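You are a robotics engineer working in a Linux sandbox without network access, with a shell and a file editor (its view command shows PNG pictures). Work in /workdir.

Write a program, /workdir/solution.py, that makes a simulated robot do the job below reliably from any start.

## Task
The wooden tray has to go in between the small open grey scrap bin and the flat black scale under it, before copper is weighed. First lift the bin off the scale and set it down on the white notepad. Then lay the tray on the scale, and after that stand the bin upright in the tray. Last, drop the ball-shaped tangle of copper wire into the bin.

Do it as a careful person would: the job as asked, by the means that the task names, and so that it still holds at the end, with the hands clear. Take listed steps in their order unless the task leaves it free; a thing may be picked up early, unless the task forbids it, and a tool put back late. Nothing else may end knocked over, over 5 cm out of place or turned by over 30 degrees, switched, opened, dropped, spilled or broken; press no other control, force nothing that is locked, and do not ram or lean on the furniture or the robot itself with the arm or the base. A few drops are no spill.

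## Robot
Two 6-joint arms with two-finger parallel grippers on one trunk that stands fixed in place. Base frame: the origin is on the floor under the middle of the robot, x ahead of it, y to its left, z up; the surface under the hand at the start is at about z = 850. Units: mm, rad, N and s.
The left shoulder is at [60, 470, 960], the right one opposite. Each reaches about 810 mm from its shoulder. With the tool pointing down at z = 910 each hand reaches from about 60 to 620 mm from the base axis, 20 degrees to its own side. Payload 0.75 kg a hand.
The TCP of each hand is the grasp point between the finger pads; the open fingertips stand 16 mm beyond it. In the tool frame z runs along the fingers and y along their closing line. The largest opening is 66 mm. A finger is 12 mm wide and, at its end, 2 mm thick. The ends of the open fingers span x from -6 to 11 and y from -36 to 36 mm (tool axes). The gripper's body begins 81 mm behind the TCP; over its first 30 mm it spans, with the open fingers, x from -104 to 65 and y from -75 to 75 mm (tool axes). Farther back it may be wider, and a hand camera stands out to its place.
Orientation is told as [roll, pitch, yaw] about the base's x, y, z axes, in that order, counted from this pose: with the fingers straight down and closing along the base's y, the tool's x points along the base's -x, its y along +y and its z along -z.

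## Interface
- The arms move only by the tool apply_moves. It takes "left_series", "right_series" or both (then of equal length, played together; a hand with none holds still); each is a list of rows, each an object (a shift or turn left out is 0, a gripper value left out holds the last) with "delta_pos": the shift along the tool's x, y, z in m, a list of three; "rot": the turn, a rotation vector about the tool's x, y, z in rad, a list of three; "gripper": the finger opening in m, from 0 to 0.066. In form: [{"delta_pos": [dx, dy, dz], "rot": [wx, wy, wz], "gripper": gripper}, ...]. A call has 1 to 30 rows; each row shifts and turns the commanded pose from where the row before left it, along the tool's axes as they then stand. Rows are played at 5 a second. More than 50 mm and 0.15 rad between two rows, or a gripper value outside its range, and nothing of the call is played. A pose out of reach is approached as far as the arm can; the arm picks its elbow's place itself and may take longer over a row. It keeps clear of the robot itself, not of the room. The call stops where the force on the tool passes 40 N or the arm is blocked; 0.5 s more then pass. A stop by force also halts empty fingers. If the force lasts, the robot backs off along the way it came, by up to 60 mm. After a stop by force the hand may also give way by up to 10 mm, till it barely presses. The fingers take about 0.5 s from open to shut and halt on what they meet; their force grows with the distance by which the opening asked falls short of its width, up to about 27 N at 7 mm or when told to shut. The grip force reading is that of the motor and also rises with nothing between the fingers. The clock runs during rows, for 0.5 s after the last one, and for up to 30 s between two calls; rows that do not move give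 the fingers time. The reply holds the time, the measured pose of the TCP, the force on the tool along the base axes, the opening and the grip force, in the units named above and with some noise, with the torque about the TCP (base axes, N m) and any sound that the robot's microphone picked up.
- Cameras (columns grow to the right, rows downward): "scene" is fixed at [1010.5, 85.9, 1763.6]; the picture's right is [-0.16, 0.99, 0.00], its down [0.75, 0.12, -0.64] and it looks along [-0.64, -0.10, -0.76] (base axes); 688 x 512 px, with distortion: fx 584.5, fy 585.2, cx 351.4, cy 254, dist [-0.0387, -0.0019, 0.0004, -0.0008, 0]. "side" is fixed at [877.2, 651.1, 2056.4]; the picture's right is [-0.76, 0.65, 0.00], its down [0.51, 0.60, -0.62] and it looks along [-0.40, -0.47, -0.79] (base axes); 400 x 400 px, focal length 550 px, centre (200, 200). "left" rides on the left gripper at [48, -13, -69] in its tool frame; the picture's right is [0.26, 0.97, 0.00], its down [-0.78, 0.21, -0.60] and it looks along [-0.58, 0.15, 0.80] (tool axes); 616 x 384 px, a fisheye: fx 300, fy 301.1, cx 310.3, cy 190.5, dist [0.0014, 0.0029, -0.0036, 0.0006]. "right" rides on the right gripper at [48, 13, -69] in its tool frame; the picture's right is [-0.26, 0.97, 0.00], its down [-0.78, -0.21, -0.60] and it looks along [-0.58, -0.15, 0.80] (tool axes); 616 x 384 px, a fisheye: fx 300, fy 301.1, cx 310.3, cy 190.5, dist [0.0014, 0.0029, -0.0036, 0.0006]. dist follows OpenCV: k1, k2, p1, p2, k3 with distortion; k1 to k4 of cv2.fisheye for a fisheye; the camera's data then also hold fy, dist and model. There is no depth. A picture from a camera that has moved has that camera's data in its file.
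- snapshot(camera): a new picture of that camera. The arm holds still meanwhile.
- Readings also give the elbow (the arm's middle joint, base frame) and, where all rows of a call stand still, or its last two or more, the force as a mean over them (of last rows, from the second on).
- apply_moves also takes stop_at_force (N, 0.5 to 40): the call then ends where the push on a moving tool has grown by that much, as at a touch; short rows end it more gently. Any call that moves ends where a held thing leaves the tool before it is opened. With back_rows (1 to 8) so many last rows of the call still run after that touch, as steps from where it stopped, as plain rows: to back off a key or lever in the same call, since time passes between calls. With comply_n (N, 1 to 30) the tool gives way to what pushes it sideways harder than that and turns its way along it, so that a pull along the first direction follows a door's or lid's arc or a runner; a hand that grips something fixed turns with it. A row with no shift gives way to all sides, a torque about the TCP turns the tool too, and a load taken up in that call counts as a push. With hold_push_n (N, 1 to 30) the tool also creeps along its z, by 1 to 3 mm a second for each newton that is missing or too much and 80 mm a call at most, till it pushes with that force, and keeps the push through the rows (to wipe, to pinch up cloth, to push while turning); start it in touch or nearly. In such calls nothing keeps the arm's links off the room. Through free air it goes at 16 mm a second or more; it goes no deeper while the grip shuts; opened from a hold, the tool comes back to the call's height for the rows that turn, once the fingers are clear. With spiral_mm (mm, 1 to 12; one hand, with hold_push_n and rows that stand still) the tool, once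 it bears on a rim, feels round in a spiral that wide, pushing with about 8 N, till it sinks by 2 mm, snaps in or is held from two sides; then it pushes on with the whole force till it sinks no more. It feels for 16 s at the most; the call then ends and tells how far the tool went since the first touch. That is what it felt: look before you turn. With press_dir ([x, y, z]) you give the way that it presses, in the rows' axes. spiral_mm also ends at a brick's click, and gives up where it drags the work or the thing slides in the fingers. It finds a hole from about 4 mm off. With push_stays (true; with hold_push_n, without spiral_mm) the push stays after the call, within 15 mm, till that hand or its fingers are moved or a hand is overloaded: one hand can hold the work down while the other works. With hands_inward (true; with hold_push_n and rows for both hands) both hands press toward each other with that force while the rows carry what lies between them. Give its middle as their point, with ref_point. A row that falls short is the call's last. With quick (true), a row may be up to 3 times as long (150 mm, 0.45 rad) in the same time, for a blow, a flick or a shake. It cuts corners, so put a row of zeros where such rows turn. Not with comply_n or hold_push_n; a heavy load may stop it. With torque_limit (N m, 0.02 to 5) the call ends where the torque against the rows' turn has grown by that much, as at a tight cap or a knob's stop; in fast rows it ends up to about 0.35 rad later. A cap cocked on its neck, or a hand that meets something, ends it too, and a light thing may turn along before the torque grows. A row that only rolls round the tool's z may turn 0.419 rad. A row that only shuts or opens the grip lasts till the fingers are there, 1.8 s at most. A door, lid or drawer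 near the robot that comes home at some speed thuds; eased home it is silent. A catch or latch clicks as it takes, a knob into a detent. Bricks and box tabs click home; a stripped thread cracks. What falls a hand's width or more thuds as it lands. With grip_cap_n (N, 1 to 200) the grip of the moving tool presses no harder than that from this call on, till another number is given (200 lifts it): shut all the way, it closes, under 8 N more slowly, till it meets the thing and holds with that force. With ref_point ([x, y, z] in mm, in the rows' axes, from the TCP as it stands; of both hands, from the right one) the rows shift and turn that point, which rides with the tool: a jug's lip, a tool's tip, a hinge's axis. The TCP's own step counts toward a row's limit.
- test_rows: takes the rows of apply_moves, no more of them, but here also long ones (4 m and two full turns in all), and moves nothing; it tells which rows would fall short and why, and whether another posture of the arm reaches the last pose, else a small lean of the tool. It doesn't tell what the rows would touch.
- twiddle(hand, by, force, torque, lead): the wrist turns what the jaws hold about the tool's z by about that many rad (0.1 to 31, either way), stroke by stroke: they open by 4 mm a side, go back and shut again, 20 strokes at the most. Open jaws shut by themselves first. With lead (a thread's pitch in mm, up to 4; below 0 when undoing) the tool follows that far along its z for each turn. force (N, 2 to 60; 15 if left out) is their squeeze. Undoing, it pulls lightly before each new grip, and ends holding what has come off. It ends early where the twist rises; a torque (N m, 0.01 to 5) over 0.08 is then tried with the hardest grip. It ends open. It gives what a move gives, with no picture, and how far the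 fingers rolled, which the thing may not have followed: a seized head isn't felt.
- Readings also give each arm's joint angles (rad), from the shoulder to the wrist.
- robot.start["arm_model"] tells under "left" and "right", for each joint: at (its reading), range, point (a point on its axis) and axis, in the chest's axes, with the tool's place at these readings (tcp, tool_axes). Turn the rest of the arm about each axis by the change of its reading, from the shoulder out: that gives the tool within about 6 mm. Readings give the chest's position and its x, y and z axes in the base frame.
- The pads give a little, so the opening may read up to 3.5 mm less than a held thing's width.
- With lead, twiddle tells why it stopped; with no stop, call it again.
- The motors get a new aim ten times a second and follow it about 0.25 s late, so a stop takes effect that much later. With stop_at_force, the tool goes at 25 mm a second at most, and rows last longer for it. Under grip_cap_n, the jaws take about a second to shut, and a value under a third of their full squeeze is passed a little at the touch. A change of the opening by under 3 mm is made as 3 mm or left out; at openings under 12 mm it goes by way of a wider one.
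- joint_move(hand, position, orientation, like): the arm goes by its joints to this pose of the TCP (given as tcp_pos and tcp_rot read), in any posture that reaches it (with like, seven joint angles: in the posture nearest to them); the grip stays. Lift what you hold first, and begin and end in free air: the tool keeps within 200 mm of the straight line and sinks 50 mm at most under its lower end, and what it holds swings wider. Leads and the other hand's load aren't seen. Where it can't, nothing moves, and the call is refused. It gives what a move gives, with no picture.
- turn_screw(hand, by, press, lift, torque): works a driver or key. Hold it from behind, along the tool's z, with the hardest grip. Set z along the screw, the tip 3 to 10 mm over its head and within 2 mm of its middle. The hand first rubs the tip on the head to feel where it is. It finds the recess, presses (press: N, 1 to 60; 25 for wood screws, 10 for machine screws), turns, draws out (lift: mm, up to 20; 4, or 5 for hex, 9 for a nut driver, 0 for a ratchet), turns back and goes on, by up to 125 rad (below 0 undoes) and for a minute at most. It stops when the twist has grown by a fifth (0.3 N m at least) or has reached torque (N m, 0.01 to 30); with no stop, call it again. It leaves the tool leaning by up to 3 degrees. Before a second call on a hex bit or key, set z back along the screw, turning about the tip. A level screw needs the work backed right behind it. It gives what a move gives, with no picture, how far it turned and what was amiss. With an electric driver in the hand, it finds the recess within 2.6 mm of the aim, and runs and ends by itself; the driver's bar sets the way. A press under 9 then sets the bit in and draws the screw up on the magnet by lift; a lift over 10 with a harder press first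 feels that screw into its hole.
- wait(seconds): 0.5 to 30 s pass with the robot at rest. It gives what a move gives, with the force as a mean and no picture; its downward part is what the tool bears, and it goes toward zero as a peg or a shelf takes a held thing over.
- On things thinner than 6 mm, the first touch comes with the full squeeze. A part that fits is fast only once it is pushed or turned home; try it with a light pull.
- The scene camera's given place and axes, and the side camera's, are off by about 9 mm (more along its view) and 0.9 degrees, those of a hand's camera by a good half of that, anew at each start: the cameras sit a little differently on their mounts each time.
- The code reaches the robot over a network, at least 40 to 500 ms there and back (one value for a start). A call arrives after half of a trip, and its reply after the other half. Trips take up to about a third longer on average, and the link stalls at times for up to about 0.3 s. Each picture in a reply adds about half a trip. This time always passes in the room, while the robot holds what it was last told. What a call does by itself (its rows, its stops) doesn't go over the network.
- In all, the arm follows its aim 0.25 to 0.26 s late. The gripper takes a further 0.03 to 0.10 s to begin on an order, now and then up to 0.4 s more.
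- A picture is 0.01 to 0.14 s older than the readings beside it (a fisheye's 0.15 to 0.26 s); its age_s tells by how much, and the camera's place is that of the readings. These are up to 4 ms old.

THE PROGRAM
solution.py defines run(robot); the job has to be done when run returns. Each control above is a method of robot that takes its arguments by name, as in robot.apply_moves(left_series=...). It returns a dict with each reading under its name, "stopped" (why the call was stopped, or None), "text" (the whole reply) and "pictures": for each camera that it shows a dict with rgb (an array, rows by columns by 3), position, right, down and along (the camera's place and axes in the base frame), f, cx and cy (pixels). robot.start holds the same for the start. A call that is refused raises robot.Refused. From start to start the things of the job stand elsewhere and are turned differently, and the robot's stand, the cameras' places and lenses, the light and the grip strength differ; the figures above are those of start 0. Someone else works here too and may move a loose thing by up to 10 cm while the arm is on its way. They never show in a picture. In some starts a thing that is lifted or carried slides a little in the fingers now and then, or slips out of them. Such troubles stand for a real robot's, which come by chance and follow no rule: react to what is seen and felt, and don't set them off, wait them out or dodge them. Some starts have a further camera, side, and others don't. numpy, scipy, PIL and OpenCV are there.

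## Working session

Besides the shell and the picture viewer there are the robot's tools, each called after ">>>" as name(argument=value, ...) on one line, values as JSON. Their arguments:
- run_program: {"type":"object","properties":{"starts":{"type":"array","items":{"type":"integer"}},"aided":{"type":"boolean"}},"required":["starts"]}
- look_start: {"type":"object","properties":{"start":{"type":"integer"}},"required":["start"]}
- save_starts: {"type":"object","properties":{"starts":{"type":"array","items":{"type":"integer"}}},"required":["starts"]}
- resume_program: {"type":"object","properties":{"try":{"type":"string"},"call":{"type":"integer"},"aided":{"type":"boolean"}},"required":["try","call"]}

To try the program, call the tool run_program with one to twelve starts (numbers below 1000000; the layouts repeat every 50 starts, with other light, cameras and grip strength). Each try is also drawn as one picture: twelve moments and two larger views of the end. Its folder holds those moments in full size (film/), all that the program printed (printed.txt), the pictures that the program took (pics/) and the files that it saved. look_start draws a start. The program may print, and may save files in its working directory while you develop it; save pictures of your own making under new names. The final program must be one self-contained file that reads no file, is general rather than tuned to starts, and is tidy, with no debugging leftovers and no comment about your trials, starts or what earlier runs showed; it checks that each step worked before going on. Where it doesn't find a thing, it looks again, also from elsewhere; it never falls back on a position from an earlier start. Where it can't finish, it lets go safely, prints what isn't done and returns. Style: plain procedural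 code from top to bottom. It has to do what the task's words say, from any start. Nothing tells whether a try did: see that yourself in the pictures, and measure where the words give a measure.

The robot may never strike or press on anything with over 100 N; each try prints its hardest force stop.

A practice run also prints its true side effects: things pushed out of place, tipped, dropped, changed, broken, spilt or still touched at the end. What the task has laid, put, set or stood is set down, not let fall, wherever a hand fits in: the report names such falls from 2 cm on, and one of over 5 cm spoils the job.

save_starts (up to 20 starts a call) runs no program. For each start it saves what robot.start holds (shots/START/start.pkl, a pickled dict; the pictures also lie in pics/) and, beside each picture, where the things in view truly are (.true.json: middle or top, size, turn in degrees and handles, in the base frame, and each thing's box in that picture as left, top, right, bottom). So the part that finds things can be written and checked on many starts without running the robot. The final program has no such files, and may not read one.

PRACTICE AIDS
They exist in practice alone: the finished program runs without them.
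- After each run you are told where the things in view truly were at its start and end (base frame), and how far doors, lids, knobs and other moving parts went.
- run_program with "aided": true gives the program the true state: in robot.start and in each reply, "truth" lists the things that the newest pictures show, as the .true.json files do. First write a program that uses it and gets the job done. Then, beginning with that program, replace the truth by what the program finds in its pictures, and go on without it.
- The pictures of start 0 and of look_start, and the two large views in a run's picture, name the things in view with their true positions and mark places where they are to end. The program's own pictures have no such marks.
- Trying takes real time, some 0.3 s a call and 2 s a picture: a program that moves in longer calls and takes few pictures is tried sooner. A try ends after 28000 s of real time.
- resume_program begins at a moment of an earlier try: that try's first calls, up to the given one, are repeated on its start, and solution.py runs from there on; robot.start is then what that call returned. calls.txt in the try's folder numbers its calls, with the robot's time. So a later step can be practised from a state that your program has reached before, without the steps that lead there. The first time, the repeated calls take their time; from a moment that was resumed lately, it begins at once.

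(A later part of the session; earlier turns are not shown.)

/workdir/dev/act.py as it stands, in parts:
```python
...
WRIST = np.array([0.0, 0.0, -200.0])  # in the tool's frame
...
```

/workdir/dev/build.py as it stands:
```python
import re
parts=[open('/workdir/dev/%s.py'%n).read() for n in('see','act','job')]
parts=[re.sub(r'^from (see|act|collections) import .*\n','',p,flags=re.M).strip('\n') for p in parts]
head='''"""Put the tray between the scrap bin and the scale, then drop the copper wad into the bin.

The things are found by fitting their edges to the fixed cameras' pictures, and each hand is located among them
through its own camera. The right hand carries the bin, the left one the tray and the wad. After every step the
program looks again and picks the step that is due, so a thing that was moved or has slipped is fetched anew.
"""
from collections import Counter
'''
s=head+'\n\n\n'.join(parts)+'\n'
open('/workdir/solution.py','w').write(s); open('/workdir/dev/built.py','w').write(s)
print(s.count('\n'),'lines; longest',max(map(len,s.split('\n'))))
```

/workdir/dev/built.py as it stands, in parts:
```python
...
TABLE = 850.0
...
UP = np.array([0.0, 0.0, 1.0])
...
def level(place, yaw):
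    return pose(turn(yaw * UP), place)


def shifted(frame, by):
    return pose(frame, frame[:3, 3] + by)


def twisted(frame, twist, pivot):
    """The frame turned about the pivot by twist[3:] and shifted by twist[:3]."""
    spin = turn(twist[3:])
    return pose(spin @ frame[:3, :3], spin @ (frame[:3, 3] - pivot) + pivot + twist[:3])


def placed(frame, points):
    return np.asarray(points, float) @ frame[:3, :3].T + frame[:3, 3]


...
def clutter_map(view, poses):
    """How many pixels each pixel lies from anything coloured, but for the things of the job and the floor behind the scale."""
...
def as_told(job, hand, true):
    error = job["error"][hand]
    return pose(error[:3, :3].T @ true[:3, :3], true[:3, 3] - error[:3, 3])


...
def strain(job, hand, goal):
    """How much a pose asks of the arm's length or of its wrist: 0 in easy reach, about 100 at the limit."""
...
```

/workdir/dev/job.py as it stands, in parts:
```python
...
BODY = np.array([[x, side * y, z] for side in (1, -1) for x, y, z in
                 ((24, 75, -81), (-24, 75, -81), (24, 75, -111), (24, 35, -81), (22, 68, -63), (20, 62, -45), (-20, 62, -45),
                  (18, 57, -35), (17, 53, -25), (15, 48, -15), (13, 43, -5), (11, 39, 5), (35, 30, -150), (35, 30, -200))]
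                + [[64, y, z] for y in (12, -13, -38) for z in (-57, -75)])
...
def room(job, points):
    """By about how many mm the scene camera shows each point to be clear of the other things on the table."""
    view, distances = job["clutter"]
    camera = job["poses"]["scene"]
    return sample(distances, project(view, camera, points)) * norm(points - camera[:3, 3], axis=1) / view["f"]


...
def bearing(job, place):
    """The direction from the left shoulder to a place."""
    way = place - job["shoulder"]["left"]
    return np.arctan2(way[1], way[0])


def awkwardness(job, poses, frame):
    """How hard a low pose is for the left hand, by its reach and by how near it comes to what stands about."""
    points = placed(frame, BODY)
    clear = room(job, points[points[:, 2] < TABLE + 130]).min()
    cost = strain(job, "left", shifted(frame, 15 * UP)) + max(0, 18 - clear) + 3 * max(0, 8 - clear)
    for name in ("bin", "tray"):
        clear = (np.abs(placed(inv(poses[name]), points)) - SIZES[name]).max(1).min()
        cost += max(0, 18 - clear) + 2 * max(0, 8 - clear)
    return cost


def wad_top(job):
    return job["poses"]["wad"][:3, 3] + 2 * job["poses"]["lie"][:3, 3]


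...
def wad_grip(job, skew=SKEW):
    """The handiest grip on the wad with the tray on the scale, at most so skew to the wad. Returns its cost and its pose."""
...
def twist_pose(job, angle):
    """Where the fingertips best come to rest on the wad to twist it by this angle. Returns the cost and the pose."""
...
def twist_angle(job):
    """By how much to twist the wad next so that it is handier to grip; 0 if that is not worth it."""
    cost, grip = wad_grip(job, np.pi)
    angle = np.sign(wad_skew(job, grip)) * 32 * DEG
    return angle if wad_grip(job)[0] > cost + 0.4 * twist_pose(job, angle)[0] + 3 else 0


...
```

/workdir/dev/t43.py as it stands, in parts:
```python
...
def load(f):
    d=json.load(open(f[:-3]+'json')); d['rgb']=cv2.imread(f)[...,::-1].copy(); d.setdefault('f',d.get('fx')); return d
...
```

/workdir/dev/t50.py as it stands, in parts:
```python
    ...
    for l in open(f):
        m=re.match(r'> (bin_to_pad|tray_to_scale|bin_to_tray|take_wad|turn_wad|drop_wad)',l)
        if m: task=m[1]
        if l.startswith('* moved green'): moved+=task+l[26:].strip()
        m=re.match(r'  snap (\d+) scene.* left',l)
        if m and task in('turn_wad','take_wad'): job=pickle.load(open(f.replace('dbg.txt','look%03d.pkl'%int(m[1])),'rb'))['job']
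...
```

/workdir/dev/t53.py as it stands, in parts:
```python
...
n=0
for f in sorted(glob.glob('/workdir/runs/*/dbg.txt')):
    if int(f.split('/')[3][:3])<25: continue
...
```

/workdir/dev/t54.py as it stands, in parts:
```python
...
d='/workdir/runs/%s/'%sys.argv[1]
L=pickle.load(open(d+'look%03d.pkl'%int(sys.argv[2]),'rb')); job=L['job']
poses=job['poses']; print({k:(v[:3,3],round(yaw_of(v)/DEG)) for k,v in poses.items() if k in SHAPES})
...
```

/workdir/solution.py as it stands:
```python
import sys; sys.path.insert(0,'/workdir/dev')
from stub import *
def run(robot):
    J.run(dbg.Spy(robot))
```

```bash
cd /workdir; python3 dev/t54.py 065_start437 88; sed -n 241,400p runs/065_start437/dbg.txt | grep -v 'fingers\|snap\|wad_in\|bin \[\|tray \[' | cut -c1-150 | head -75
```

```text
{'bin': (array([ 431., -301.,  858.]), 1), 'tray': (array([440., 241., 850.]), 96), 'pad': (array([ 431., -297.,  850.]), 83), 'wad': (array([646.,  93., 850.]), 84), 'scale': (array([484., -55., 850.]), 1)}
angle -32.0 grip 313.61877516391996 95.59278887567999
32.0
(153, 20, 60, 84, array([  9., -19., 258.,  13.]), array([143.,  17., 208.,  41.]))
(158, 15, 60, 79, array([  6., -24., 265.,  14.]), array([101.,  10., 216.,  39.]))
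(166, 15, 55, 79, array([ 12., -26., 263.,  21.]), array([123.,   6., 217.,  39.]))
(168, 10, 60, 74, array([  4., -27., 273.,  13.]), array([ 62.,   5., 225.,  31.]))
(176, 20, 55, 84, array([ 15., -22., 256.,  21.]), array([161.,  12., 209.,  42.]))
-32.0
(148, 50, 60, 66, array([126.,  14., 211.,  42.]), array([  8., -21., 261.,  13.]))
(162, 45, 60, 71, array([ 85.,   8., 219.,  36.]), array([  5., -25., 268.,  13.]))
(163, 50, 55, 66, array([146.,   9., 212.,  43.]), array([ 14., -24., 259.,  21.]))
(170, 45, 55, 71, array([108.,   5., 220.,  36.]), array([ 11., -27., 266.,  21.]))
(175, 40, 60, 76, array([ 48.,   3., 228.,  28.]), array([  3., -29., 275.,  13.]))
> take_wad
  #165 t278.2 l n4 [ 300.   307.8 1132.3] [ 2.2 -8.3  0.4] cmd [0. 0. 0.] miss [0.8 0.3 2.3] p-6.4 g65.8/0 F[2 2 0]
> travel left [643.8  98.8 947.4] 975.0
  #166 t280.2 l n5 [ 387.6  258.  1095.2] [ -4.  -18.6 -15.6] cmd [ 89.1 -53.2 -45.7] miss [-1.2  3.1  2.4] p-0.6 g65.8/0 F[-2  1  3]
  #167 t281.9 l n5 [ 475.4  203.7 1052.4] [ -7.2 -29.8 -32.4] cmd [ 91.3 -57.6 -38.4] miss [-1.6  2.   0.7] p0.5 g65.8/0 F[-15   6  -6]
  #168 t283.6 l n5 [ 565.5  144.4 1008.3] [ -6.7 -41.6 -50.8] cmd [ 89.1 -56.3 -42.2] miss [ 1.  -3.  -1.9] p0.4 g65.8/0 F[-19   9  -4]
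  #169 t285.6 l n5 [648.1  93.3 969.6] [  0.1 -53.3 -73.7] cmd [ 76.  -47.4 -39.2] miss [-3.7  0.5  0.5] p1.3 g65.8/0 F[-31  12  -3]
  #170 t287.0 l n3 [645.6  96.  961.3] [  2.6 -54.2 -75.5] cmd [-1.6  1.1 -0.9] miss [-6.1  3.7 21.4] p-3.0 g65.8/0 F[19 -8  4]
  #171 t288.3 l n3 [647.1  95.4 946.6] [  0.3 -53.5 -73.5] cmd [  1.1  -2.4 -24.5] miss [-4.   3.6  6.5] p1.0 g65.8/0 F[-30  12  -2]
< update True  | wad [645.6  93.4 886. ] y83.0 t0.0 (e [-0.3  0.5  0.1] -2 T0)
< hand left True [-4.7 12.7  6.6] [-1.8 -1.2  1.4] by [ 2.4  5.8 -0.7]
  #176 t293.7 l n2 [643.9  89.8 938.6] [ -0.7 -52.9 -73.8] cmd [-4.5 -6.4 -8.6] miss [-4.8  3.6  2.8] p0.8 g65.8/0 F[-34  14  -2]
  #177 t295.3 l n2 [641.8  87.6 934.3] [ -1.  -52.5 -73.6] cmd [-2.2 -0.5 22.9] miss [-6.9  1.2 -1.5] p-2.1 g65.8/0 F[-25  11  -4]
> lower left [643.9  98.9 892.4] 0 8
  #178 t297.0 l n5 [642.9  86.5 922.2] [ -0.9 -53.  -73.7] cmd [  0.6   1.5 -21.7] miss [-5.7  0.  -0.1] p1.3 g65.8/0 F[17 -8  7]
  #179 t298.8 l n5 [644.2  85.8 922.8] [ -0.1 -53.6 -74.8] cmd [ 3.9  0.4 -5. ] miss [-4.2 -0.5 12.6] p4.3 g65.8/0 F[-30  12   4]
  #180 t300.6 l n5 [646.5  85.7 922. ] [  2.  -54.  -76.4] cmd [  0.7   1.8 -13.3] miss [-1.8 -0.5 11.2] p7.0 g65.8/0 F[ 4 -3 12]
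  #181 t302.4 l n5 [646.1  85.4 922.4] [  0.9 -54.  -75.6] cmd [ 0.3  0.9 -4. ] miss [-2.2 -0.6 12.4] p7.7 g65.8/0 F[-26   8   8]
  #182 t303.3 l n1 [643.7  86.7 921.7] [ -0.3 -53.3 -74.8] cmd [-3.3  1.4 20. ] miss [  0.9  -0.1 -20.7] p-0.6 g65.8/0 F[11 -8  4]
< lower 36.527381751086295
  #183 t304.9 l n4 [643.6  87.  921.8] [ -0.8 -53.2 -74.1] cmd [0. 0. 0.] miss [-0.1  0.3  0.1] p0.3 g65.8/0 F[10 -7  5]
  #184 t306.2 l n3 [644.3 102.7 942.2] [ -2.4 -52.6 -71.7] cmd [-3.3 11.7 47.9] miss [4.2 4.  0.2] p-10.4 g65.8/0 F[ 35 -14  -2]
  #185 t307.5 l n3 [641.1 105.3 944.7] [ -2.5 -52.4 -71.9] cmd [-8.1  8.1 17.3] miss [  4.2  -5.2 -17.4] p0.0 g65.8/0 F[-15   7   0]
  #186 t309.1 l n4 [631.5 120.5 983.1] [  0.  -53.5 -74.7] cmd [-9.5 17.7 60.8] miss [-1.9 -1.8  0.8] p-9.1 g65.8/0 F[ 32 -13   1]
> travel left [ 290.  310. 1130.]
  #187 t310.8 l n5 [ 549.7  166.  1024. ] [ -7.4 -42.5 -52. ] cmd [-84.3  44.3  34.4] miss [2.3 1.3 5.8] p-9.4 g65.8/0 F[21 -8  3]
  #188 t312.6 l n5 [ 463.1  212.8 1058.8] [ -7.5 -30.3 -33.9] cmd [-85.4  44.9  30.4] miss [-1.2  1.9  4.4] p-10.6 g65.8/0 F[16 -7  4]
  #189 t314.3 l n5 [ 382.8  257.6 1092.1] [ -4.7 -18.3 -17.1] cmd [-80.6  45.5  32.1] miss [ 0.3 -0.7  1.2] p-11.2 g65.8/0 F[14 -7  7]
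  #190 t316.1 l n5 [ 296.3  303.  1123.3] [ 2.6 -7.  -0.5] cmd [-82.5  47.6  35.8] miss [-4.  -2.2 -4.6] p-15.9 g65.8/0 F[  1   0 -10]
  #191 t317.2 l n2 [ 299.6  305.8 1129.7] [ 2.3 -7.9  0.1] cmd [5.3 3.7 6.4] miss [-2.  -0.9  0. ] p-14.8 g65.8/0 F[ 0 -1 -9]
> travel right [ 290. -310. 1130.]
< update True  | wad [645.5  93.3 886. ] y83.3 t0.0 (e [-0.5  0.4  0.1] -1 T0)
> turn_wad
  #195 t331.9 l n4 [ 300.4  306.2 1133.9] [ 1.8 -8.5  0.2] cmd [0. 0. 0.] miss [0.5 0.4 3.4] p-10.8 g65.8/0 F[ 2 -3 -1]
> travel left [639.5  92.  952.4] 975.0
  #196 t334.2 l n5 [ 386.2  255.9 1094.3] [  3.6 -20.8   2.3] cmd [ 90.5 -56.6 -45.5] miss [-1.9  4.1  0.2] p-0.2 g65.8/0 F[-10  10  -8]
  #197 t336.0 l n5 [ 478.3  198.  1055. ] [  3.8 -34.3   4.3] cmd [ 89.1 -60.  -39.6] miss [3.  2.1 0.3] p0.1 g65.8/0 F[-12  12  -6]
  #198 t337.8 l n5 [ 566.   137.2 1020.9] [  3.5 -47.8   6.9] cmd [ 84.  -58.5 -39.4] miss [ 3.7 -2.3  5.3] p0.4 g65.8/0 F[-16  16  -5]
  #199 t339.5 l n5 [639.8  90.2 972.9] [  1.7 -60.8  10.7] cmd [ 72.8 -43.8 -44.3] miss [-9.   7.1 -3.7] p0.6 g65.8/0 F[-23  24  -2]
  #200 t340.9 l n3 [640.8  90.1 957. ] [  1.7 -60.8  11.3] cmd [ -0.2  -0.5 -21.6] miss [-6.6  8.4  2.3] p1.0 g65.8/0 F[-6  5  3]
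< update True  | wad [645.5  93.4 886. ] y83.2 t0.0 (e [-0.4  0.5  0.1] -1 T0)
< hand left True [-7.4  7.3 -2.6] [ 0.5  0.3 -0.7] by [ 0.5 -3.2 -0.2]
  #205 t347.6 l n2 [639.7  87.7 947.8] [ -0.7 -60.5  13.5] cmd [ 1.6 -0.2 -9.8] miss [-7.3  2.9  0.8] p-0.0 g65.8/0 F[  7 -10   5]
  #206 t348.8 l n2 [642.4  88.  944.3] [ -2.1 -60.3  14.2] cmd [3.3 1.2 4.8] miss [-4.7  3.2 -2.7] p-2.7 g65.8/0 F[ 12 -15   3]
  #207 t349.9 l n2 [642.4  89.7 946. ] [ -1.4 -60.2  13.9] cmd [0.4 1.1 0.1] miss [-4.7  5.  -1. ] p-0.5 g65.8/0 F[-17  16  -1]
> lower left [639.6  92.2 920.4] -6
  #208 t351.7 l n5 [644.4  88.  938.3] [ -1.1 -60.   13.9] cmd [  1.4  -1.6 -10.4] miss [-2.7  3.3  4.3] p1.7 g65.8/0 F[-23  25   0]
  #209 t353.3 l n4 [645.6  88.5 933. ] [ -1.7 -60.8  14.5] cmd [ -0.8   0.3 -14.1] miss [-1.4  3.7  6. ] p1.5 g65.8/0 F[ 6 -7  6]
  #210 t354.6 l n3 [645.9  88.3 932.6] [ -1.7 -61.1  14.5] cmd [-1.3 -1.  -5.9] miss [-1.2  3.7  5.5] p4.9 g66.0/2 F[-6  6  8]
  #211 t355.6 l n1 [644.7  87.8 932.1] [ -0.7 -60.6  13.2] cmd [-1.9  1.9 17.6] miss [  0.7  -2.4 -18.1] p-2.8 g66.0/1 F[ 19 -18   3]
< lower 9.48487255948055
  #212 t358.8 l n12 [646.1  90.6 927.5] [ -0.9 -60.7 -18.7] cmd [  2.3   4.1 -12. ] miss [-0.9 -1.3  7.4] p-3.6 g66.0/1 F[ 11 -13   1]
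  #213 t360.3 l n3 [645.8  92.2 936. ] [ -0.5 -59.2 -18.8] cmd [ 2.2 -1.6 45.2] miss [ -0.3   1.6 -15.3] p-9.2 g65.8/0 F[-2  2 -9]
  #214 t361.6 l n2 [645.2  91.3 953.1] [ -0.5 -60.2 -19.5] cmd [-0.6 -0.9 12.9] miss [-0.7  0.6  2.2] p-8.4 g65.8/0 F[ 3 -2 -7]
< update True  | wad [644.2  97.4 886. ] y44.7 t0.0 (e [-0.8  0.5  0.1] -1 T0)
> travel left [638.2  96.1 952.4] 975.0
  #218 t366.6 l n6 [647.5  91.  956.6] [ -0.5 -60.2  -3.2] cmd [  0.   -1.7 -25.9] miss [1.4 1.6 3.9] p1.8 g65.8/0 F[-20  19   1]
  #219 t368.6 l n6 [642.9  90.1 953.7] [ -1.2 -59.9  13.8] cmd [-5.1  1.1 -2.8] miss [-3.6  2.1  0.2] p1.2 g65.8/0 F[-24  25  -1]
< update True  | wad [644.1  97.5 886. ] y44.7 t0.0 (e [-0.8  0.6  0.1] -1 T0)
< hand left True [-7.7  7.2 -2.3] [ 0.4  0.4 -1.1] by [-0.2 -0.1  0.2]
  #224 t375.4 l n2 [642.2  92.4 947.4] [ -1.3 -60.   14.9] cmd [ -0.8   2.8 -10. ] miss [-3.7  3.4  0.7] p-0.1 g65.8/0 F[ 8 -7  4]
> lower left [638.2  96.2 920.4] -6
  #225 t377.2 l n5 [643.2  92.2 931.6] [  0.4 -60.1  13.1] cmd [  1.7  -1.4 -12. ] miss [-2.8  3.3 -3.8] p1.1 g65.8/0 F[-16  16   2]
  #226 t378.5 l n3 [645.3  89.7 930.4] [ -2.2 -60.9  15.3] cmd [ 1.8 -2.4 -1.9] miss [-0.7  0.9  3.4] p0.1 g65.8/0 F[ 4 -6  4]
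  #227 t379.9 l n3 [645.5  89.  932.8] [ -2.6 -61.   15.6] cmd [ 0.  -0.3  1.1] miss [-0.5  0.3  6.4] p0.5 g65.8/0 F[0 1 4]
  #228 t381.2 l n3 [644.7  89.2 931.2] [ -1.5 -60.4  14.5] cmd [-0.3  0.5 -1.3] miss [-1.3  0.5  4.2] p-0.3 g65.8/0 F[-8  8  1]
  #229 t382.6 l n3 [643.8  90.6 925. ] [ -0.8 -60.1  14.2] cmd [-0.5  1.4 -6.2] miss [-2.2  1.8 -2. ] p1.1 g65.8/0 F[-17  16   2]
  #230 t383.9 l n3 [645.4  90.1 922.4] [ -0.7 -60.5  14.3] cmd [ 1.7 -1.3 -1.5] miss [-0.7  1.4  1.4] p1.5 g65.8/0 F[-21  21   2]
  #231 t385.2 l n3 [646.1  88.8 921.9] [ -1.  -60.5  14.2] cmd [-0.3 -0.5  3.6] miss [0.1 0.1 3.5] p-0.7 g65.8/0 F[-2  2  2]
  #232 t386.7 l n3 [644.8  89.3 919.9] [ -1.6 -60.3  14.7] cmd [-0.3  0.1 19. ] miss [-1.2  0.6  2. ] p-1.1 g65.8/0 F[-20  21  -1]
  #233 t388.0 l n3 [645.2  89.8 921.3] [ -1.9 -60.7  15.2] cmd [ 0.7 -0.1 -5.2] miss [-0.9  1.1  5.4] p0.4 g65.8/0 F[-1  1  3]
  #234 t389.4 l n3 [645.8  89.3 923. ] [ -2.1 -60.9  15.3] cmd [ 0.8 -1.1  0.4] miss [-0.3  0.6  5.7] p0.6 g65.8/0 F[-13  11   2]
  #235 t390.7 l n3 [646.7  88.1 923.9] [ -2.7 -60.9  15.7] cmd [-0.1 -0.3 -1.1] miss [ 0.7 -0.5  4.9] p0.1 g65.8/0 F[0 0 3]
  #236 t392.0 l n3 [645.4  88.9 920.7] [ -1.1 -60.4  14.3] cmd [-1.6  1.5 -4.5] miss [-0.6  0.2  0.8] p1.0 g65.8/0 F[-11  11   3]
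  #237 t393.4 l n3 [645.5  89.4 918.5] [ -1.2 -60.5  14.5] cmd [-0.3  0.7 -5.5] miss [-0.5  0.7  1.8] p1.1 g66.0/1 F[ 9 -9  6]
```

View /workdir/dev/a.jpg

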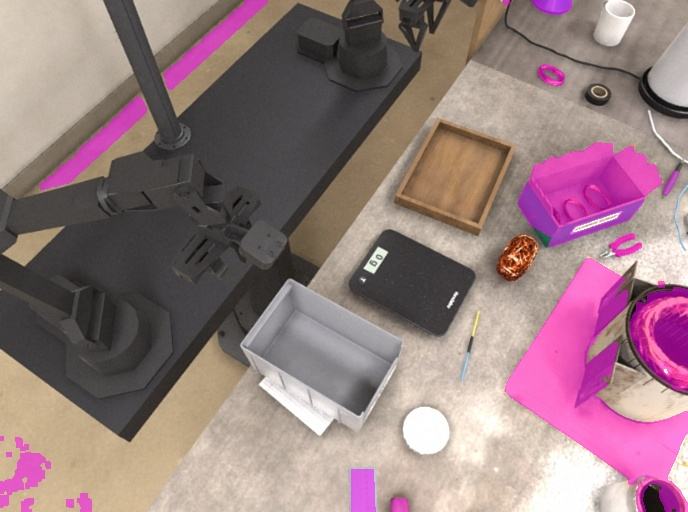

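```bash
cd /workdir; cat > dev/t55.py <<'E'
import sys,pickle,glob,re,numpy as np
sys.path.insert(0,'/workdir/dev')
import job as J
from job import *
from multiprocessing import Pool
CF=level([234,364,0],51*DEG)
def gap3(job,pts):
    q=placed(inv(job['poses']['scale']@CF),pts); b=np.column_stack([np.abs(q[:,:2])-[122,70],q[:,2]-125]); return (norm(np.maximum(b,0),axis=1)+np.minimum(b.max(1),0)).min()
old=J.awkwardness
def new(job,poses,frame):
    return old(job,poses,frame)+3*max(0,strain(job,'left',shifted(frame,15*UP))-70)
def Lof(job,g): return norm(placed(as_told(job,'left',g),WRIST)-job['shoulder']['left'])
def one(a):
    f,n,task=a
    job=pickle.load(open(f.replace('dbg.txt','look%03d.pkl'%n),'rb'))['job']
    if 'clutter' not in job or 'lie' not in job['poses']: return
    job['clutter']=job['clutter'][0],clutter_map(dict(job['clutter'][0]),job['poses'])
    o=[]
    for fn in(old,new):
        J.awkwardness=fn
        ang=twist_angle(job)
        if ang:
            s=twist_pose(job,ang)[1]; e=twisted(s,[0,0,0,0,0,ang],wad_top(job)); P=[s,e]
        else: P=[wad_grip(job)[1]]
        o.append('%+3.0f L%.0f gap%3.0f'%(ang/DEG,max(Lof(job,p) for p in P),min(gap3(job,placed(p,BODY)) for p in P)))
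    return f[14:-8],n,task,o
todo=[]
for f in sorted(glob.glob('/workdir/runs/*/dbg.txt')):
    if int(f.split('/')[3][:3])<38: continue
    task=None
    for l in open(f):
        m=re.match(r'> (bin_to_pad|tray_to_scale|bin_to_tray|take_wad|turn_wad|drop_wad)',l)
        if m: task=m[1]
        m=re.match(r'  snap (\d+) scene.* left',l)
        if m and task in('turn_wad','take_wad'): todo.append((f,int(m[1]),task)); task=None
with Pool(4) as p: R=[r for r in p.map(one,todo) if r]
print(len(R),'plans')
for r in R:
    if r[3][0]!=r[3][1] or int(r[3][1].split('L')[1][:3])>590: print(*r)
E
timeout 550 python3 dev/t55.py
```

```text
61 plans
065_start437 175 take_wad ['-32 L597 gap 42', '-32 L597 gap 42']
065_start437 204 turn_wad ['-32 L600 gap 42', '-32 L587 gap 34']
```

```bash
cd /workdir; sed -i 's/+3\*max(0,strain/+8*max(0,strain/; s/^with Pool/todo.append(("\/workdir\/runs\/065_start437\/dbg.txt",88,"first"))\nwith Pool/' dev/t55.py; timeout 550 python3 dev/t55.py; sed -n 395,560p runs/065_start437/dbg.txt | grep -A22 '> drop_wad' | cut -c1-150
```

```text
62 plans
065_start437 175 take_wad ['-32 L597 gap 42', '-32 L584 gap 34']
065_start437 204 turn_wad ['-32 L600 gap 42', '-32 L587 gap 34']
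065_start437 88 first ['-32 L612 gap 49', '-32 L586 gap 34']
> drop_wad
> travel left [ 509.8  -26.8 1101. ] 1101.0000000105556
  #356 t584.1 l n4 [ 406.2  153.8 1005.5] [ -0.4 -33.3 -44.5] cmd [  0.4  -0.4 102.2] miss [ 0.   1.  -3.8] p-11.9 g60.3/33 F[  0  -1 -10]
  #357 t585.9 l n5 [ 406.2  157.1 1099. ] [ -0.2 -33.2 -43.8] cmd [ 0.8 -0.1 92.6] miss [-0.8  3.4  0.9] p-12.8 g60.3/34 F[  0   1 -12]
  #358 t587.7 l n5 [ 463.3   62.9 1094.5] [ -0.7 -42.2 -45.7] cmd [ 60.  -96.6 -21.8] miss [ 0.7 -0.8 -4.1] p-0.2 g60.3/33 F[-14  14  -9]
  #359 t589.4 l n5 [ 519.8  -32.6 1098.7] [ -1.  -54.1 -48. ] cmd [ 54.4 -94.2   3.1] miss [ 2.1 -1.3  1.1] p-0.4 g59.6/31 F[-20  22 -12]
  snap 362 scene side
< update True  | bin [510.4 -72.4 938.8] y90.9 t0.0 (e [0.7 1.2 0.9] 0 T0)
  #363 t596.0 l n5 [ 515.   -33.5 1045.4] [ -1.3 -54.2 -47.6] cmd [ -7.5   4.3 -30.9] miss [-1.6 -0.6  3.4] p-9.6 g59.6/31 F[ 22 -24   4]
> lower left [ 509.8  -26.8 1028.7] 0
  #364 t597.8 l n5 [ 514.9  -35.9 1036.5] [ -1.3 -54.9 -48.7] cmd [  2.6  -1.6 -39.1] miss [-1.1 -2.6  3.1] p0.2 g59.6/31 F[ 5 -4  6]
  #365 t599.4 l n4 [ 516.5  -34.8 1028.3] [ -1.4 -54.2 -48.6] cmd [ 0.8  2.3 -7.8] miss [ 0.8 -1.2 -0.4] p-0.1 g59.6/31 F[-2  3  2]
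  #366 t600.7 l n3 [ 516.   -32.1 1021.1] [ -1.  -53.8 -48.6] cmd [-3.3  3.8 24.9] miss [ 0.4  1.5 -3.2] p-9.3 g59.6/31 F[ 21 -23   2]
< lower -3.6315133666967085
> fingers left 66
  #367 t603.3 l n4 [ 515.9  -32.  1021. ] [ -1.1 -53.7 -48.5] cmd [0. 0. 0.] miss [-0.1  0.1 -0.1] p-1.6 g66.0/0 F[-9  8 -3]
< fingers 66.0
> fingers left 30
  #368 t605.1 l n4 [ 516.2  -32.2 1021.4] [ -1.1 -53.9 -48.5] cmd [0. 0. 0.] miss [ 0.3 -0.2  0.4] p-2.7 g29.9/0 F[ 4 -5  2]
< fingers 29.9
> fingers left 34
  #369 t606.6 l n4 [ 516.1  -31.7 1020.9] [ -0.6 -53.6 -48.9] cmd [0. 0. 0.] miss [-0.1  0.5 -0.5] p-2.7 g34.0/0 F[-7  8 -4]
< fingers 34.0
```

```bash
cd /workdir; python3 - <<'E'
p='dev/job.py'; s=open(p).read()
a='''    clear = room(job, points[points[:, 2] < TABLE + 130]).min()
    cost = strain(job, "left", shifted(frame, 15 * UP)) + max(0, 18 - clear) + 3 * max(0, 8 - clear)
'''
b='''    effort, clear = strain(job, "left", shifted(frame, 15 * UP)), room(job, points[points[:, 2] < TABLE + 130]).min()
    cost = effort + 8 * max(0, effort - 70) + max(0, 18 - clear) + 3 * max(0, 8 - clear)
'''
assert s.count(a)==1; open(p,'w').write(s.replace(a,b))
E
python3 dev/build.py
```

```text
1340 lines; longest 137
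```

>>> run_program(starts=[487,537,500,501,502,503,505,506,507,508,509,510], aided=false)

```text
start 487: the program ran to its end; ended at 427 s after 331 calls; force stops 0; side effects: none; picture: runs/066_start487/film.png
truly, at the start (base frame, mm): parts bin middle [510.0, -60.0, 931.0], turned 90.0 degrees; notepad middle [434.0, -301.0, 854.0], turned -7.0 degrees; wooden tray middle [449.0, 236.0, 865.0], turned -85.0 degrees; kitchen scale pan top [508.0, -60.0, 868.0], turned -90.0 degrees; wooden tray top [449.0, 236.0, 858.0], turned -85.0 degrees; tangled copper wad middle [653.0, 86.0, 886.0], turned 174.0 degrees; parts bin top [510.0, -60.0, 873.0], turned 90.0 degrees; kitchen scale middle [490.0, -60.0, 859.0], turned -90.0 degrees
truly, at the end (base frame, mm): parts bin middle [521.0, -76.0, 938.0], turned 179.0 degrees; notepad middle [434.0, -301.0, 854.0], turned -7.0 degrees; wooden tray middle [520.0, -75.0, 883.0], turned -90.0 degrees; kitchen scale pan top [508.0, -60.0, 868.0], turned -90.0 degrees; wooden tray top [520.0, -75.0, 876.0], turned -90.0 degrees; tangled copper wad middle [532.0, -27.0, 916.0], turned -130.0 degrees; parts bin top [521.0, -76.0, 880.0], turned 179.0 degrees; kitchen scale tare button middle [404.0, -115.0, 869.0], slid to -0.0 (shut 0.0, open 2.0); kitchen scale middle [490.0, -60.0, 859.0], turned -90.0 degrees
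truly, parts that move: kitchen scale tare button slides from 0 (shut) to 2 (open) mm: -0 at the start, -0 to -0 on the way, -0 at the end
The job is done.

start 537: the program ran to its end; ended at 514 s after 303 calls; force stops 0; side effects: none; picture: runs/066_start537/film.png
truly, at the start (base frame, mm): parts bin middle [510.0, -60.0, 931.0], turned 90.0 degrees; notepad middle [434.0, -301.0, 854.0], turned -7.0 degrees; wooden tray middle [449.0, 236.0, 865.0], turned -85.0 degrees; kitchen scale pan top [508.0, -60.0, 868.0], turned -90.0 degrees; wooden tray top [449.0, 236.0, 858.0], turned -85.0 degrees; tangled copper wad middle [653.0, 86.0, 886.0], turned 174.0 degrees; parts bin top [510.0, -60.0, 873.0], turned 90.0 degrees; kitchen scale middle [490.0, -60.0, 859.0], turned -90.0 degrees
truly, at the end (base frame, mm): parts bin middle [518.0, -78.0, 938.0], turned 179.0 degrees; notepad middle [434.0, -301.0, 854.0], turned -7.0 degrees; wooden tray middle [519.0, -74.0, 883.0], turned -91.0 degrees; kitchen scale pan top [508.0, -60.0, 868.0], turned -90.0 degrees; wooden tray top [519.0, -74.0, 876.0], turned -91.0 degrees; tangled copper wad middle [512.0, -140.0, 910.0], turned -146.0 degrees; parts bin top [518.0, -78.0, 880.0], turned 179.0 degrees; kitchen scale tare button middle [404.0, -115.0, 869.0], slid to -0.0 (shut 0.0, open 2.0); kitchen scale middle [490.0, -60.0, 859.0], turned -90.0 degrees
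truly, parts that move: kitchen scale tare button slides from 0 (shut) to 2 (open) mm: -0 at the start, -0 to -0 on the way, -0 at the end; small red pliers handle turns from 0 (shut) to 32 (open) degrees: 0 at the start, 0 to 0 on the way, 0 at the end
The job is done.

start 500: the program ran to its end; ended at 503 s after 358 calls; force stops 0; side effects: none; picture: runs/066_start500/film.png
truly, at the start (base frame, mm): parts bin middle [460.0, -10.0, 931.0], turned 90.0 degrees; notepad middle [363.0, -294.0, 854.0], turned -146.0 degrees; wooden tray middle [391.0, 268.0, 865.0], turned -91.0 degrees; kitchen scale pan top [458.0, -10.0, 868.0], turned -90.0 degrees; wooden tray top [391.0, 268.0, 858.0], turned -91.0 degrees; tangled copper wad middle [648.0, 110.0, 886.0], turned -1.0 degrees; parts bin top [460.0, -10.0, 873.0], turned 90.0 degrees; kitchen scale middle [440.0, -10.0, 859.0], turned -90.0 degrees; steel rule middle [624.0, -514.0, 851.0], turned 122.0 degrees
truly, at the end (base frame, mm): parts bin middle [462.0, -25.0, 938.0], turned -179.0 degrees; notepad middle [363.0, -294.0, 854.0], turned -146.0 degrees; wooden tray middle [467.0, -26.0, 883.0], turned -91.0 degrees; tangled copper wad middle [436.0, 8.0, 910.0], turned 69.0 degrees; kitchen scale tare button middle [354.0, -65.0, 869.0], slid to -0.0 (shut 0.0, open 2.0); varnish tin lid middle [600.0, -260.0, 857.0], turned 90.0 degrees; kitchen scale middle [440.0, -10.0, 859.0], turned -90.0 degrees; copper wire hank middle [622.0, 290.0, 858.0], turned 42.0 degrees
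truly, parts that move: kitchen scale tare button slides from 0 (shut) to 2 (open) mm: -0 at the start, -0 to -0 on the way, -0 at the end; small red pliers handle turns from 0 (shut) to 32 (open) degrees: 0 at the start, 0 to 0 on the way, 0 at the end
Trouble: the left arm stopped in row 5 (left hand): the held thing left the tool; the commanded pose is now the measured one
The job is done.

start 501: the program ran to its end; ended at 522 s after 319 calls; force stops 0; side effects: none; picture: runs/066_start501/film.png
truly, at the start (base frame, mm): parts bin middle [460.0, -60.0, 931.0], turned 90.0 degrees; notepad middle [350.0, -318.0, 854.0], turned -167.0 degrees; wooden tray middle [392.0, 215.0, 865.0], turned -86.0 degrees; kitchen scale pan top [458.0, -60.0, 868.0], turned -90.0 degrees; wooden tray top [392.0, 215.0, 858.0], turned -86.0 degrees; tangled copper wad middle [628.0, 81.0, 886.0], turned 3.0 degrees; parts bin top [460.0, -60.0, 873.0], turned 90.0 degrees; kitchen scale middle [440.0, -60.0, 859.0], turned -90.0 degrees
truly, at the end (base frame, mm): parts bin middle [468.0, -66.0, 938.0], turned 180.0 degrees; notepad middle [350.0, -318.0, 854.0], turned -167.0 degrees; wooden tray middle [468.0, -62.0, 883.0], turned -90.0 degrees; kitchen scale pan top [458.0, -60.0, 868.0], turned -90.0 degrees; wooden tray top [468.0, -62.0, 876.0], turned -90.0 degrees; tangled copper wad middle [493.0, -37.0, 916.0], turned 44.0 degrees; parts bin top [468.0, -66.0, 880.0], turned 180.0 degrees; kitchen scale tare button middle [354.0, -115.0, 869.0], slid to -0.0 (shut 0.0, open 2.0); kitchen scale middle [440.0, -60.0, 859.0], turned -90.0 degrees; varnish tin lid middle [600.0, -310.0, 857.0], turned 90.0 degrees; copper wire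 hank middle [622.0, 240.0, 858.0], turned 42.0 degrees; green scrap carton middle [674.0, 304.0, 915.0], turned 51.0 degrees
truly, parts that move: kitchen scale tare button slides from 0 (shut) to 2 (open) mm: -0 at the start, -0 to -0 on the way, -0 at the end; small red pliers handle turns from 0 (shut) to 32 (open) degrees: 0 at the start, 0 to 0 on the way, 0 at the end
The job is done.

start 502: the program ran to its end; ended at 350 s after 267 calls; force stops 0; side effects: none; picture: runs/066_start502/film.png
truly, at the start (base frame, mm): parts bin middle [460.0, 40.0, 931.0], turned 90.0 degrees; notepad middle [393.0, -191.0, 854.0], turned -96.0 degrees; wooden tray middle [367.0, 326.0, 865.0], turned 99.0 degrees; kitchen scale pan top [458.0, 40.0, 868.0], turned -90.0 degrees; wooden tray top [367.0, 326.0, 858.0], turned 99.0 degrees; tangled copper wad middle [618.0, 195.0, 886.0], turned 109.0 degrees; parts bin top [460.0, 40.0, 873.0], turned 90.0 degrees; kitchen scale middle [440.0, 40.0, 859.0], turned -90.0 degrees; steel rule middle [624.0, -464.0, 851.0], turned 122.0 degrees; copper wire hank middle [622.0, 340.0, 858.0], turned 42.0 degrees
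truly, at the end (base frame, mm): parts bin middle [466.0, 38.0, 938.0], turned -179.0 degrees; notepad middle [393.0, -191.0, 854.0], turned -96.0 degrees; wooden tray middle [467.0, 39.0, 883.0], turned 90.0 degrees; tangled copper wad middle [471.0, 89.0, 916.0], turned 62.0 degrees; kitchen scale tare button middle [354.0, -15.0, 869.0], slid to -0.0 (shut 0.0, open 2.0); kitchen scale middle [440.0, 40.0, 859.0], turned -90.0 degrees; varnish tin lid middle [600.0, -210.0, 857.0], turned 90.0 degrees; copper wire hank middle [622.0, 340.0, 858.0], turned 42.0 degrees
truly, parts that move: kitchen scale tare button slides from 0 (shut) to 2 (open) mm: -0 at the start, -0 to -0 on the way, -0 at the end; small red pliers handle turns from 0 (shut) to 32 (open) degrees: 0 at the start, 0 to 0 on the way, 0 at the end
The job is done.

start 503: the program ran to its end; ended at 403 s after 306 calls; force stops 0; side effects: none; picture: runs/066_start503/film.png
truly, at the start (base frame, mm): parts bin middle [460.0, -10.0, 931.0], turned 90.0 degrees; notepad middle [338.0, -266.0, 854.0], turned -177.0 degrees; wooden tray middle [370.0, 255.0, 865.0], turned 176.0 degrees; kitchen scale pan top [458.0, -10.0, 868.0], turned -90.0 degrees; wooden tray top [370.0, 255.0, 858.0], turned 176.0 degrees; tangled copper wad middle [591.0, 129.0, 886.0], turned -93.0 degrees; parts bin top [460.0, -10.0, 873.0], turned 90.0 degrees; kitchen scale middle [440.0, -10.0, 859.0], turned -90.0 degrees; steel rule middle [624.0, -514.0, 851.0], turned 122.0 degrees
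truly, at the end (base frame, mm): parts bin middle [470.0, -38.0, 938.0], turned 179.0 degrees; notepad middle [338.0, -266.0, 854.0], turned -177.0 degrees; wooden tray middle [469.0, -37.0, 883.0], turned 90.0 degrees; tangled copper wad middle [475.0, 9.0, 916.0], turned -135.0 degrees; kitchen scale tare button middle [354.0, -65.0, 869.0], slid to -0.0 (shut 0.0, open 2.0); varnish tin lid middle [600.0, -260.0, 857.0], turned 90.0 degrees; kitchen scale middle [440.0, -10.0, 859.0], turned -90.0 degrees; copper wire hank middle [622.0, 290.0, 858.0], turned 42.0 degrees; green scrap carton middle [674.0, 354.0, 915.0], turned 51.0 degrees
truly, parts that move: kitchen scale tare button slides from 0 (shut) to 2 (open) mm: -0 at the start, -0 to -0 on the way, -0 at the end; small red pliers handle turns from 0 (shut) to 32 (open) degrees: 0 at the start, 0 to 0 on the way, 0 at the end
The job is done.

start 505: the program ran to its end; ended at 413 s after 271 calls; force stops 0; side effects: none; picture: runs/066_start505/film.png
truly, at the start (base frame, mm): parts bin middle [460.0, 40.0, 931.0], turned 90.0 degrees; notepad middle [394.0, -256.0, 854.0], turned -10.0 degrees; wooden tray middle [366.0, 285.0, 865.0], turned 97.0 degrees; kitchen scale pan top [458.0, 40.0, 868.0], turned -90.0 degrees; wooden tray top [366.0, 285.0, 858.0], turned 97.0 degrees; tangled copper wad middle [590.0, 186.0, 886.0], turned -92.0 degrees; parts bin top [460.0, 40.0, 873.0], turned 90.0 degrees; kitchen scale middle [440.0, 40.0, 859.0], turned -90.0 degrees; steel rule middle [624.0, -464.0, 851.0], turned 122.0 degrees
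truly, at the end (base frame, mm): parts bin middle [468.0, 21.0, 938.0], turned -180.0 degrees; notepad middle [394.0, -256.0, 854.0], turned -10.0 degrees; wooden tray middle [470.0, 22.0, 883.0], turned 90.0 degrees; tangled copper wad middle [472.0, 56.0, 916.0], turned -129.0 degrees; kitchen scale tare button middle [354.0, -15.0, 869.0], slid to -0.0 (shut 0.0, open 2.0); kitchen scale middle [440.0, 40.0, 859.0], turned -90.0 degrees; varnish tin lid middle [600.0, -210.0, 857.0], turned 90.0 degrees
truly, parts that move: kitchen scale tare button slides from 0 (shut) to 2 (open) mm: -0 at the start, -0 to -0 on the way, -0 at the end; small red pliers handle turns from 0 (shut) to 32 (open) degrees: 0 at the start, 0 to 0 on the way, 0 at the end
The job is done.

start 506: the program ran to its end; ended at 484 s after 296 calls; force stops 0; side effects: none; picture: runs/066_start506/film.png
truly, at the start (base frame, mm): parts bin middle [460.0, -10.0, 931.0], turned 90.0 degrees; notepad middle [374.0, -329.0, 854.0], turned 172.0 degrees; wooden tray middle [384.0, 272.0, 865.0], turned 177.0 degrees; kitchen scale pan top [458.0, -10.0, 868.0], turned -90.0 degrees; wooden tray top [384.0, 272.0, 858.0], turned 177.0 degrees; tangled copper wad middle [637.0, 136.0, 886.0], turned -85.0 degrees; parts bin top [460.0, -10.0, 873.0], turned 90.0 degrees; kitchen scale middle [440.0, -10.0, 859.0], turned -90.0 degrees; steel rule middle [624.0, -514.0, 851.0], turned 122.0 degrees
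truly, at the end (base frame, mm): parts bin middle [468.0, -7.0, 938.0], turned -180.0 degrees; notepad middle [374.0, -329.0, 854.0], turned 173.0 degrees; wooden tray middle [468.0, -9.0, 883.0], turned 90.0 degrees; tangled copper wad middle [486.0, 45.0, 916.0], turned -133.0 degrees; kitchen scale tare button middle [354.0, -65.0, 869.0], slid to -0.0 (shut 0.0, open 2.0); kitchen scale middle [440.0, -10.0, 859.0], turned -90.0 degrees; varnish tin lid middle [600.0, -260.0, 857.0], turned 90.0 degrees; copper wire hank middle [626.0, 287.0, 858.0], turned 44.0 degrees
truly, parts that move: kitchen scale tare button slides from 0 (shut) to 2 (open) mm: -0 at the start, -0 to -0 on the way, -0 at the end; small red pliers handle turns from 0 (shut) to 32 (open) degrees: 0 at the start, 0 to 0 on the way, 0 at the end
Trouble: the tray is not in the fingers
The job is done.

start 507: the program ran to its end; ended at 469 s after 319 calls; force stops 0; side effects: none; picture: runs/066_start507/film.png
truly, at the start (base frame, mm): parts bin middle [460.0, -60.0, 931.0], turned 90.0 degrees; notepad middle [338.0, -324.0, 854.0], turned 13.0 degrees; wooden tray middle [368.0, 187.0, 865.0], turned 77.0 degrees; kitchen scale pan top [458.0, -60.0, 868.0], turned -90.0 degrees; wooden tray top [368.0, 187.0, 858.0], turned 77.0 degrees; tangled copper wad middle [559.0, 88.0, 886.0], turned 92.0 degrees; parts bin top [460.0, -60.0, 873.0], turned 90.0 degrees; kitchen scale middle [440.0, -60.0, 859.0], turned -90.0 degrees
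truly, at the end (base frame, mm): parts bin middle [473.0, -99.0, 938.0], turned 179.0 degrees; notepad middle [338.0, -324.0, 854.0], turned 13.0 degrees; wooden tray middle [470.0, -95.0, 883.0], turned 90.0 degrees; kitchen scale pan top [458.0, -60.0, 868.0], turned -90.0 degrees; wooden tray top [470.0, -95.0, 876.0], turned 90.0 degrees; tangled copper wad middle [453.0, -144.0, 910.0], turned 0.0 degrees; parts bin top [473.0, -99.0, 880.0], turned 179.0 degrees; kitchen scale tare button middle [354.0, -115.0, 869.0], slid to -0.0 (shut 0.0, open 2.0); kitchen scale middle [440.0, -60.0, 859.0], turned -90.0 degrees; varnish tin lid middle [600.0, -310.0, 857.0], turned 90.0 degrees; copper wire hank middle [621.0, 240.0, 858.0], turned 42.0 degrees; green scrap carton middle [674.0, 304.0, 915.0], turned 51.0 degrees
truly, parts that move: kitchen scale tare button slides from 0 (shut) to 2 (open) mm: -0 at the start, -0 to -0 on the way, -0 at the end; small red pliers handle turns from 0 (shut) to 32 (open) degrees: 0 at the start, 0 to 0 on the way, 0 at the end
The job is done.

start 508: the program ran to its end; ended at 437 s after 298 calls; force stops 0; side effects: none; picture: runs/066_start508/film.png
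truly, at the start (base frame, mm): parts bin middle [460.0, 40.0, 931.0], turned 90.0 degrees; notepad middle [394.0, -165.0, 854.0], turned 101.0 degrees; wooden tray middle [389.0, 364.0, 865.0], turned 75.0 degrees; kitchen scale pan top [458.0, 40.0, 868.0], turned -90.0 degrees; wooden tray top [389.0, 364.0, 858.0], turned 75.0 degrees; tangled copper wad middle [640.0, 161.0, 886.0], turned 19.0 degrees; parts bin top [460.0, 40.0, 873.0], turned 90.0 degrees; kitchen scale middle [440.0, 40.0, 859.0], turned -90.0 degrees; steel rule middle [624.0, -464.0, 851.0], turned 122.0 degrees
truly, at the end (base frame, mm): parts bin middle [463.0, 22.0, 938.0], turned -179.0 degrees; notepad middle [394.0, -165.0, 854.0], turned 101.0 degrees; wooden tray middle [467.0, 20.0, 883.0], turned 90.0 degrees; kitchen scale pan top [458.0, 40.0, 868.0], turned -90.0 degrees; wooden tray top [467.0, 20.0, 876.0], turned 90.0 degrees; tangled copper wad middle [441.0, 94.0, 929.0], turned 44.0 degrees; parts bin top [463.0, 22.0, 880.0], turned -179.0 degrees; kitchen scale tare button middle [354.0, -15.0, 869.0], slid to -0.0 (shut 0.0, open 2.0); kitchen scale middle [440.0, 40.0, 859.0], turned -90.0 degrees; varnish tin lid middle [600.0, -210.0, 857.0], turned 90.0 degrees; copper wire hank middle [622.0, 340.0, 858.0], turned 42.0 degrees
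truly, parts that move: kitchen scale tare button slides from 0 (shut) to 2 (open) mm: -0 at the start, -0 to -0 on the way, -0 at the end; small red pliers handle turns from 0 (shut) to 32 (open) degrees: 0 at the start, 0 to 0 on the way, 0 at the end
The job is done.

start 509: the program ran to its end; ended at 422 s after 272 calls; force stops 0; side effects: none; picture: runs/066_start509/film.png
truly, at the start (base frame, mm): parts bin middle [460.0, -10.0, 931.0], turned 90.0 degrees; notepad middle [344.0, -249.0, 854.0], turned 20.0 degrees; wooden tray middle [357.0, 251.0, 865.0], turned 180.0 degrees; kitchen scale pan top [458.0, -10.0, 868.0], turned -90.0 degrees; wooden tray top [357.0, 251.0, 858.0], turned 180.0 degrees; tangled copper wad middle [629.0, 54.0, 886.0], turned 0.0 degrees; parts bin top [460.0, -10.0, 873.0], turned 90.0 degrees; kitchen scale middle [440.0, -10.0, 859.0], turned -90.0 degrees; steel rule middle [624.0, -514.0, 851.0], turned 122.0 degrees
truly, at the end (base frame, mm): parts bin middle [467.0, -5.0, 938.0], turned -180.0 degrees; notepad middle [344.0, -249.0, 854.0], turned 20.0 degrees; wooden tray middle [467.0, -9.0, 883.0], turned 90.0 degrees; kitchen scale pan top [458.0, -10.0, 868.0], turned -90.0 degrees; wooden tray top [467.0, -9.0, 876.0], turned 90.0 degrees; tangled copper wad middle [441.0, -13.0, 910.0], turned -84.0 degrees; parts bin top [467.0, -5.0, 880.0], turned -180.0 degrees; kitchen scale tare button middle [354.0, -65.0, 869.0], slid to -0.0 (shut 0.0, open 2.0); varnish tin lid middle [600.0, -260.0, 857.0], turned 90.0 degrees; copper wire hank middle [622.0, 290.0, 858.0], turned 42.0 degrees; kitchen scale middle [440.0, -10.0, 859.0], turned -90.0 degrees; green scrap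 carton middle [674.0, 354.0, 915.0], turned 51.0 degrees
truly, parts that move: kitchen scale tare button slides from 0 (shut) to 2 (open) mm: -0 at the start, -0 to -0 on the way, -0 at the end; varnish brush bristles turns from -40 (shut) to 40 (open) degrees: 0.1 at the start, 0.1 to 0.1 on the way, 0.1 at the end
The job is done.

start 510: the program ran to its end; ended at 385 s after 280 calls; force stops 0; side effects: none; picture: runs/066_start510/film.png
truly, at the start (base frame, mm): parts bin middle [460.0, 40.0, 931.0], turned 90.0 degrees; notepad middle [341.0, -243.0, 854.0], turned -157.0 degrees; wooden tray middle [383.0, 373.0, 865.0], turned 74.0 degrees; kitchen scale pan top [458.0, 40.0, 868.0], turned -90.0 degrees; wooden tray top [383.0, 373.0, 858.0], turned 73.0 degrees; tangled copper wad middle [604.0, 176.0, 886.0], turned 83.0 degrees; parts bin top [460.0, 40.0, 873.0], turned 90.0 degrees; kitchen scale middle [440.0, 40.0, 859.0], turned -90.0 degrees; steel rule middle [624.0, -464.0, 851.0], turned 122.0 degrees
truly, at the end (base frame, mm): parts bin middle [465.0, 13.0, 938.0], turned -1.0 degrees; notepad middle [341.0, -243.0, 854.0], turned -157.0 degrees; wooden tray middle [466.0, 17.0, 883.0], turned 89.0 degrees; kitchen scale pan top [458.0, 40.0, 868.0], turned -90.0 degrees; wooden tray top [466.0, 17.0, 876.0], turned 89.0 degrees; tangled copper wad middle [443.0, 87.0, 929.0], turned 39.0 degrees; parts bin top [465.0, 13.0, 880.0], turned -1.0 degrees; kitchen scale tare button middle [354.0, -15.0, 869.0], slid to -0.0 (shut 0.0, open 2.0); kitchen scale middle [440.0, 40.0, 859.0], turned -90.0 degrees; varnish tin lid middle [600.0, -210.0, 857.0], turned 90.0 degrees; copper wire hank middle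 [622.0, 340.0, 858.0], turned 42.0 degrees
truly, parts that move: kitchen scale tare button slides from 0 (shut) to 2 (open) mm: 1.1 at the start, -0 to 1.1 on the way, -0 at the end; small red pliers handle turns from 0 (shut) to 32 (open) degrees: 0 at the start, 0 to 0 on the way, 0 at the end
The job is done.
```

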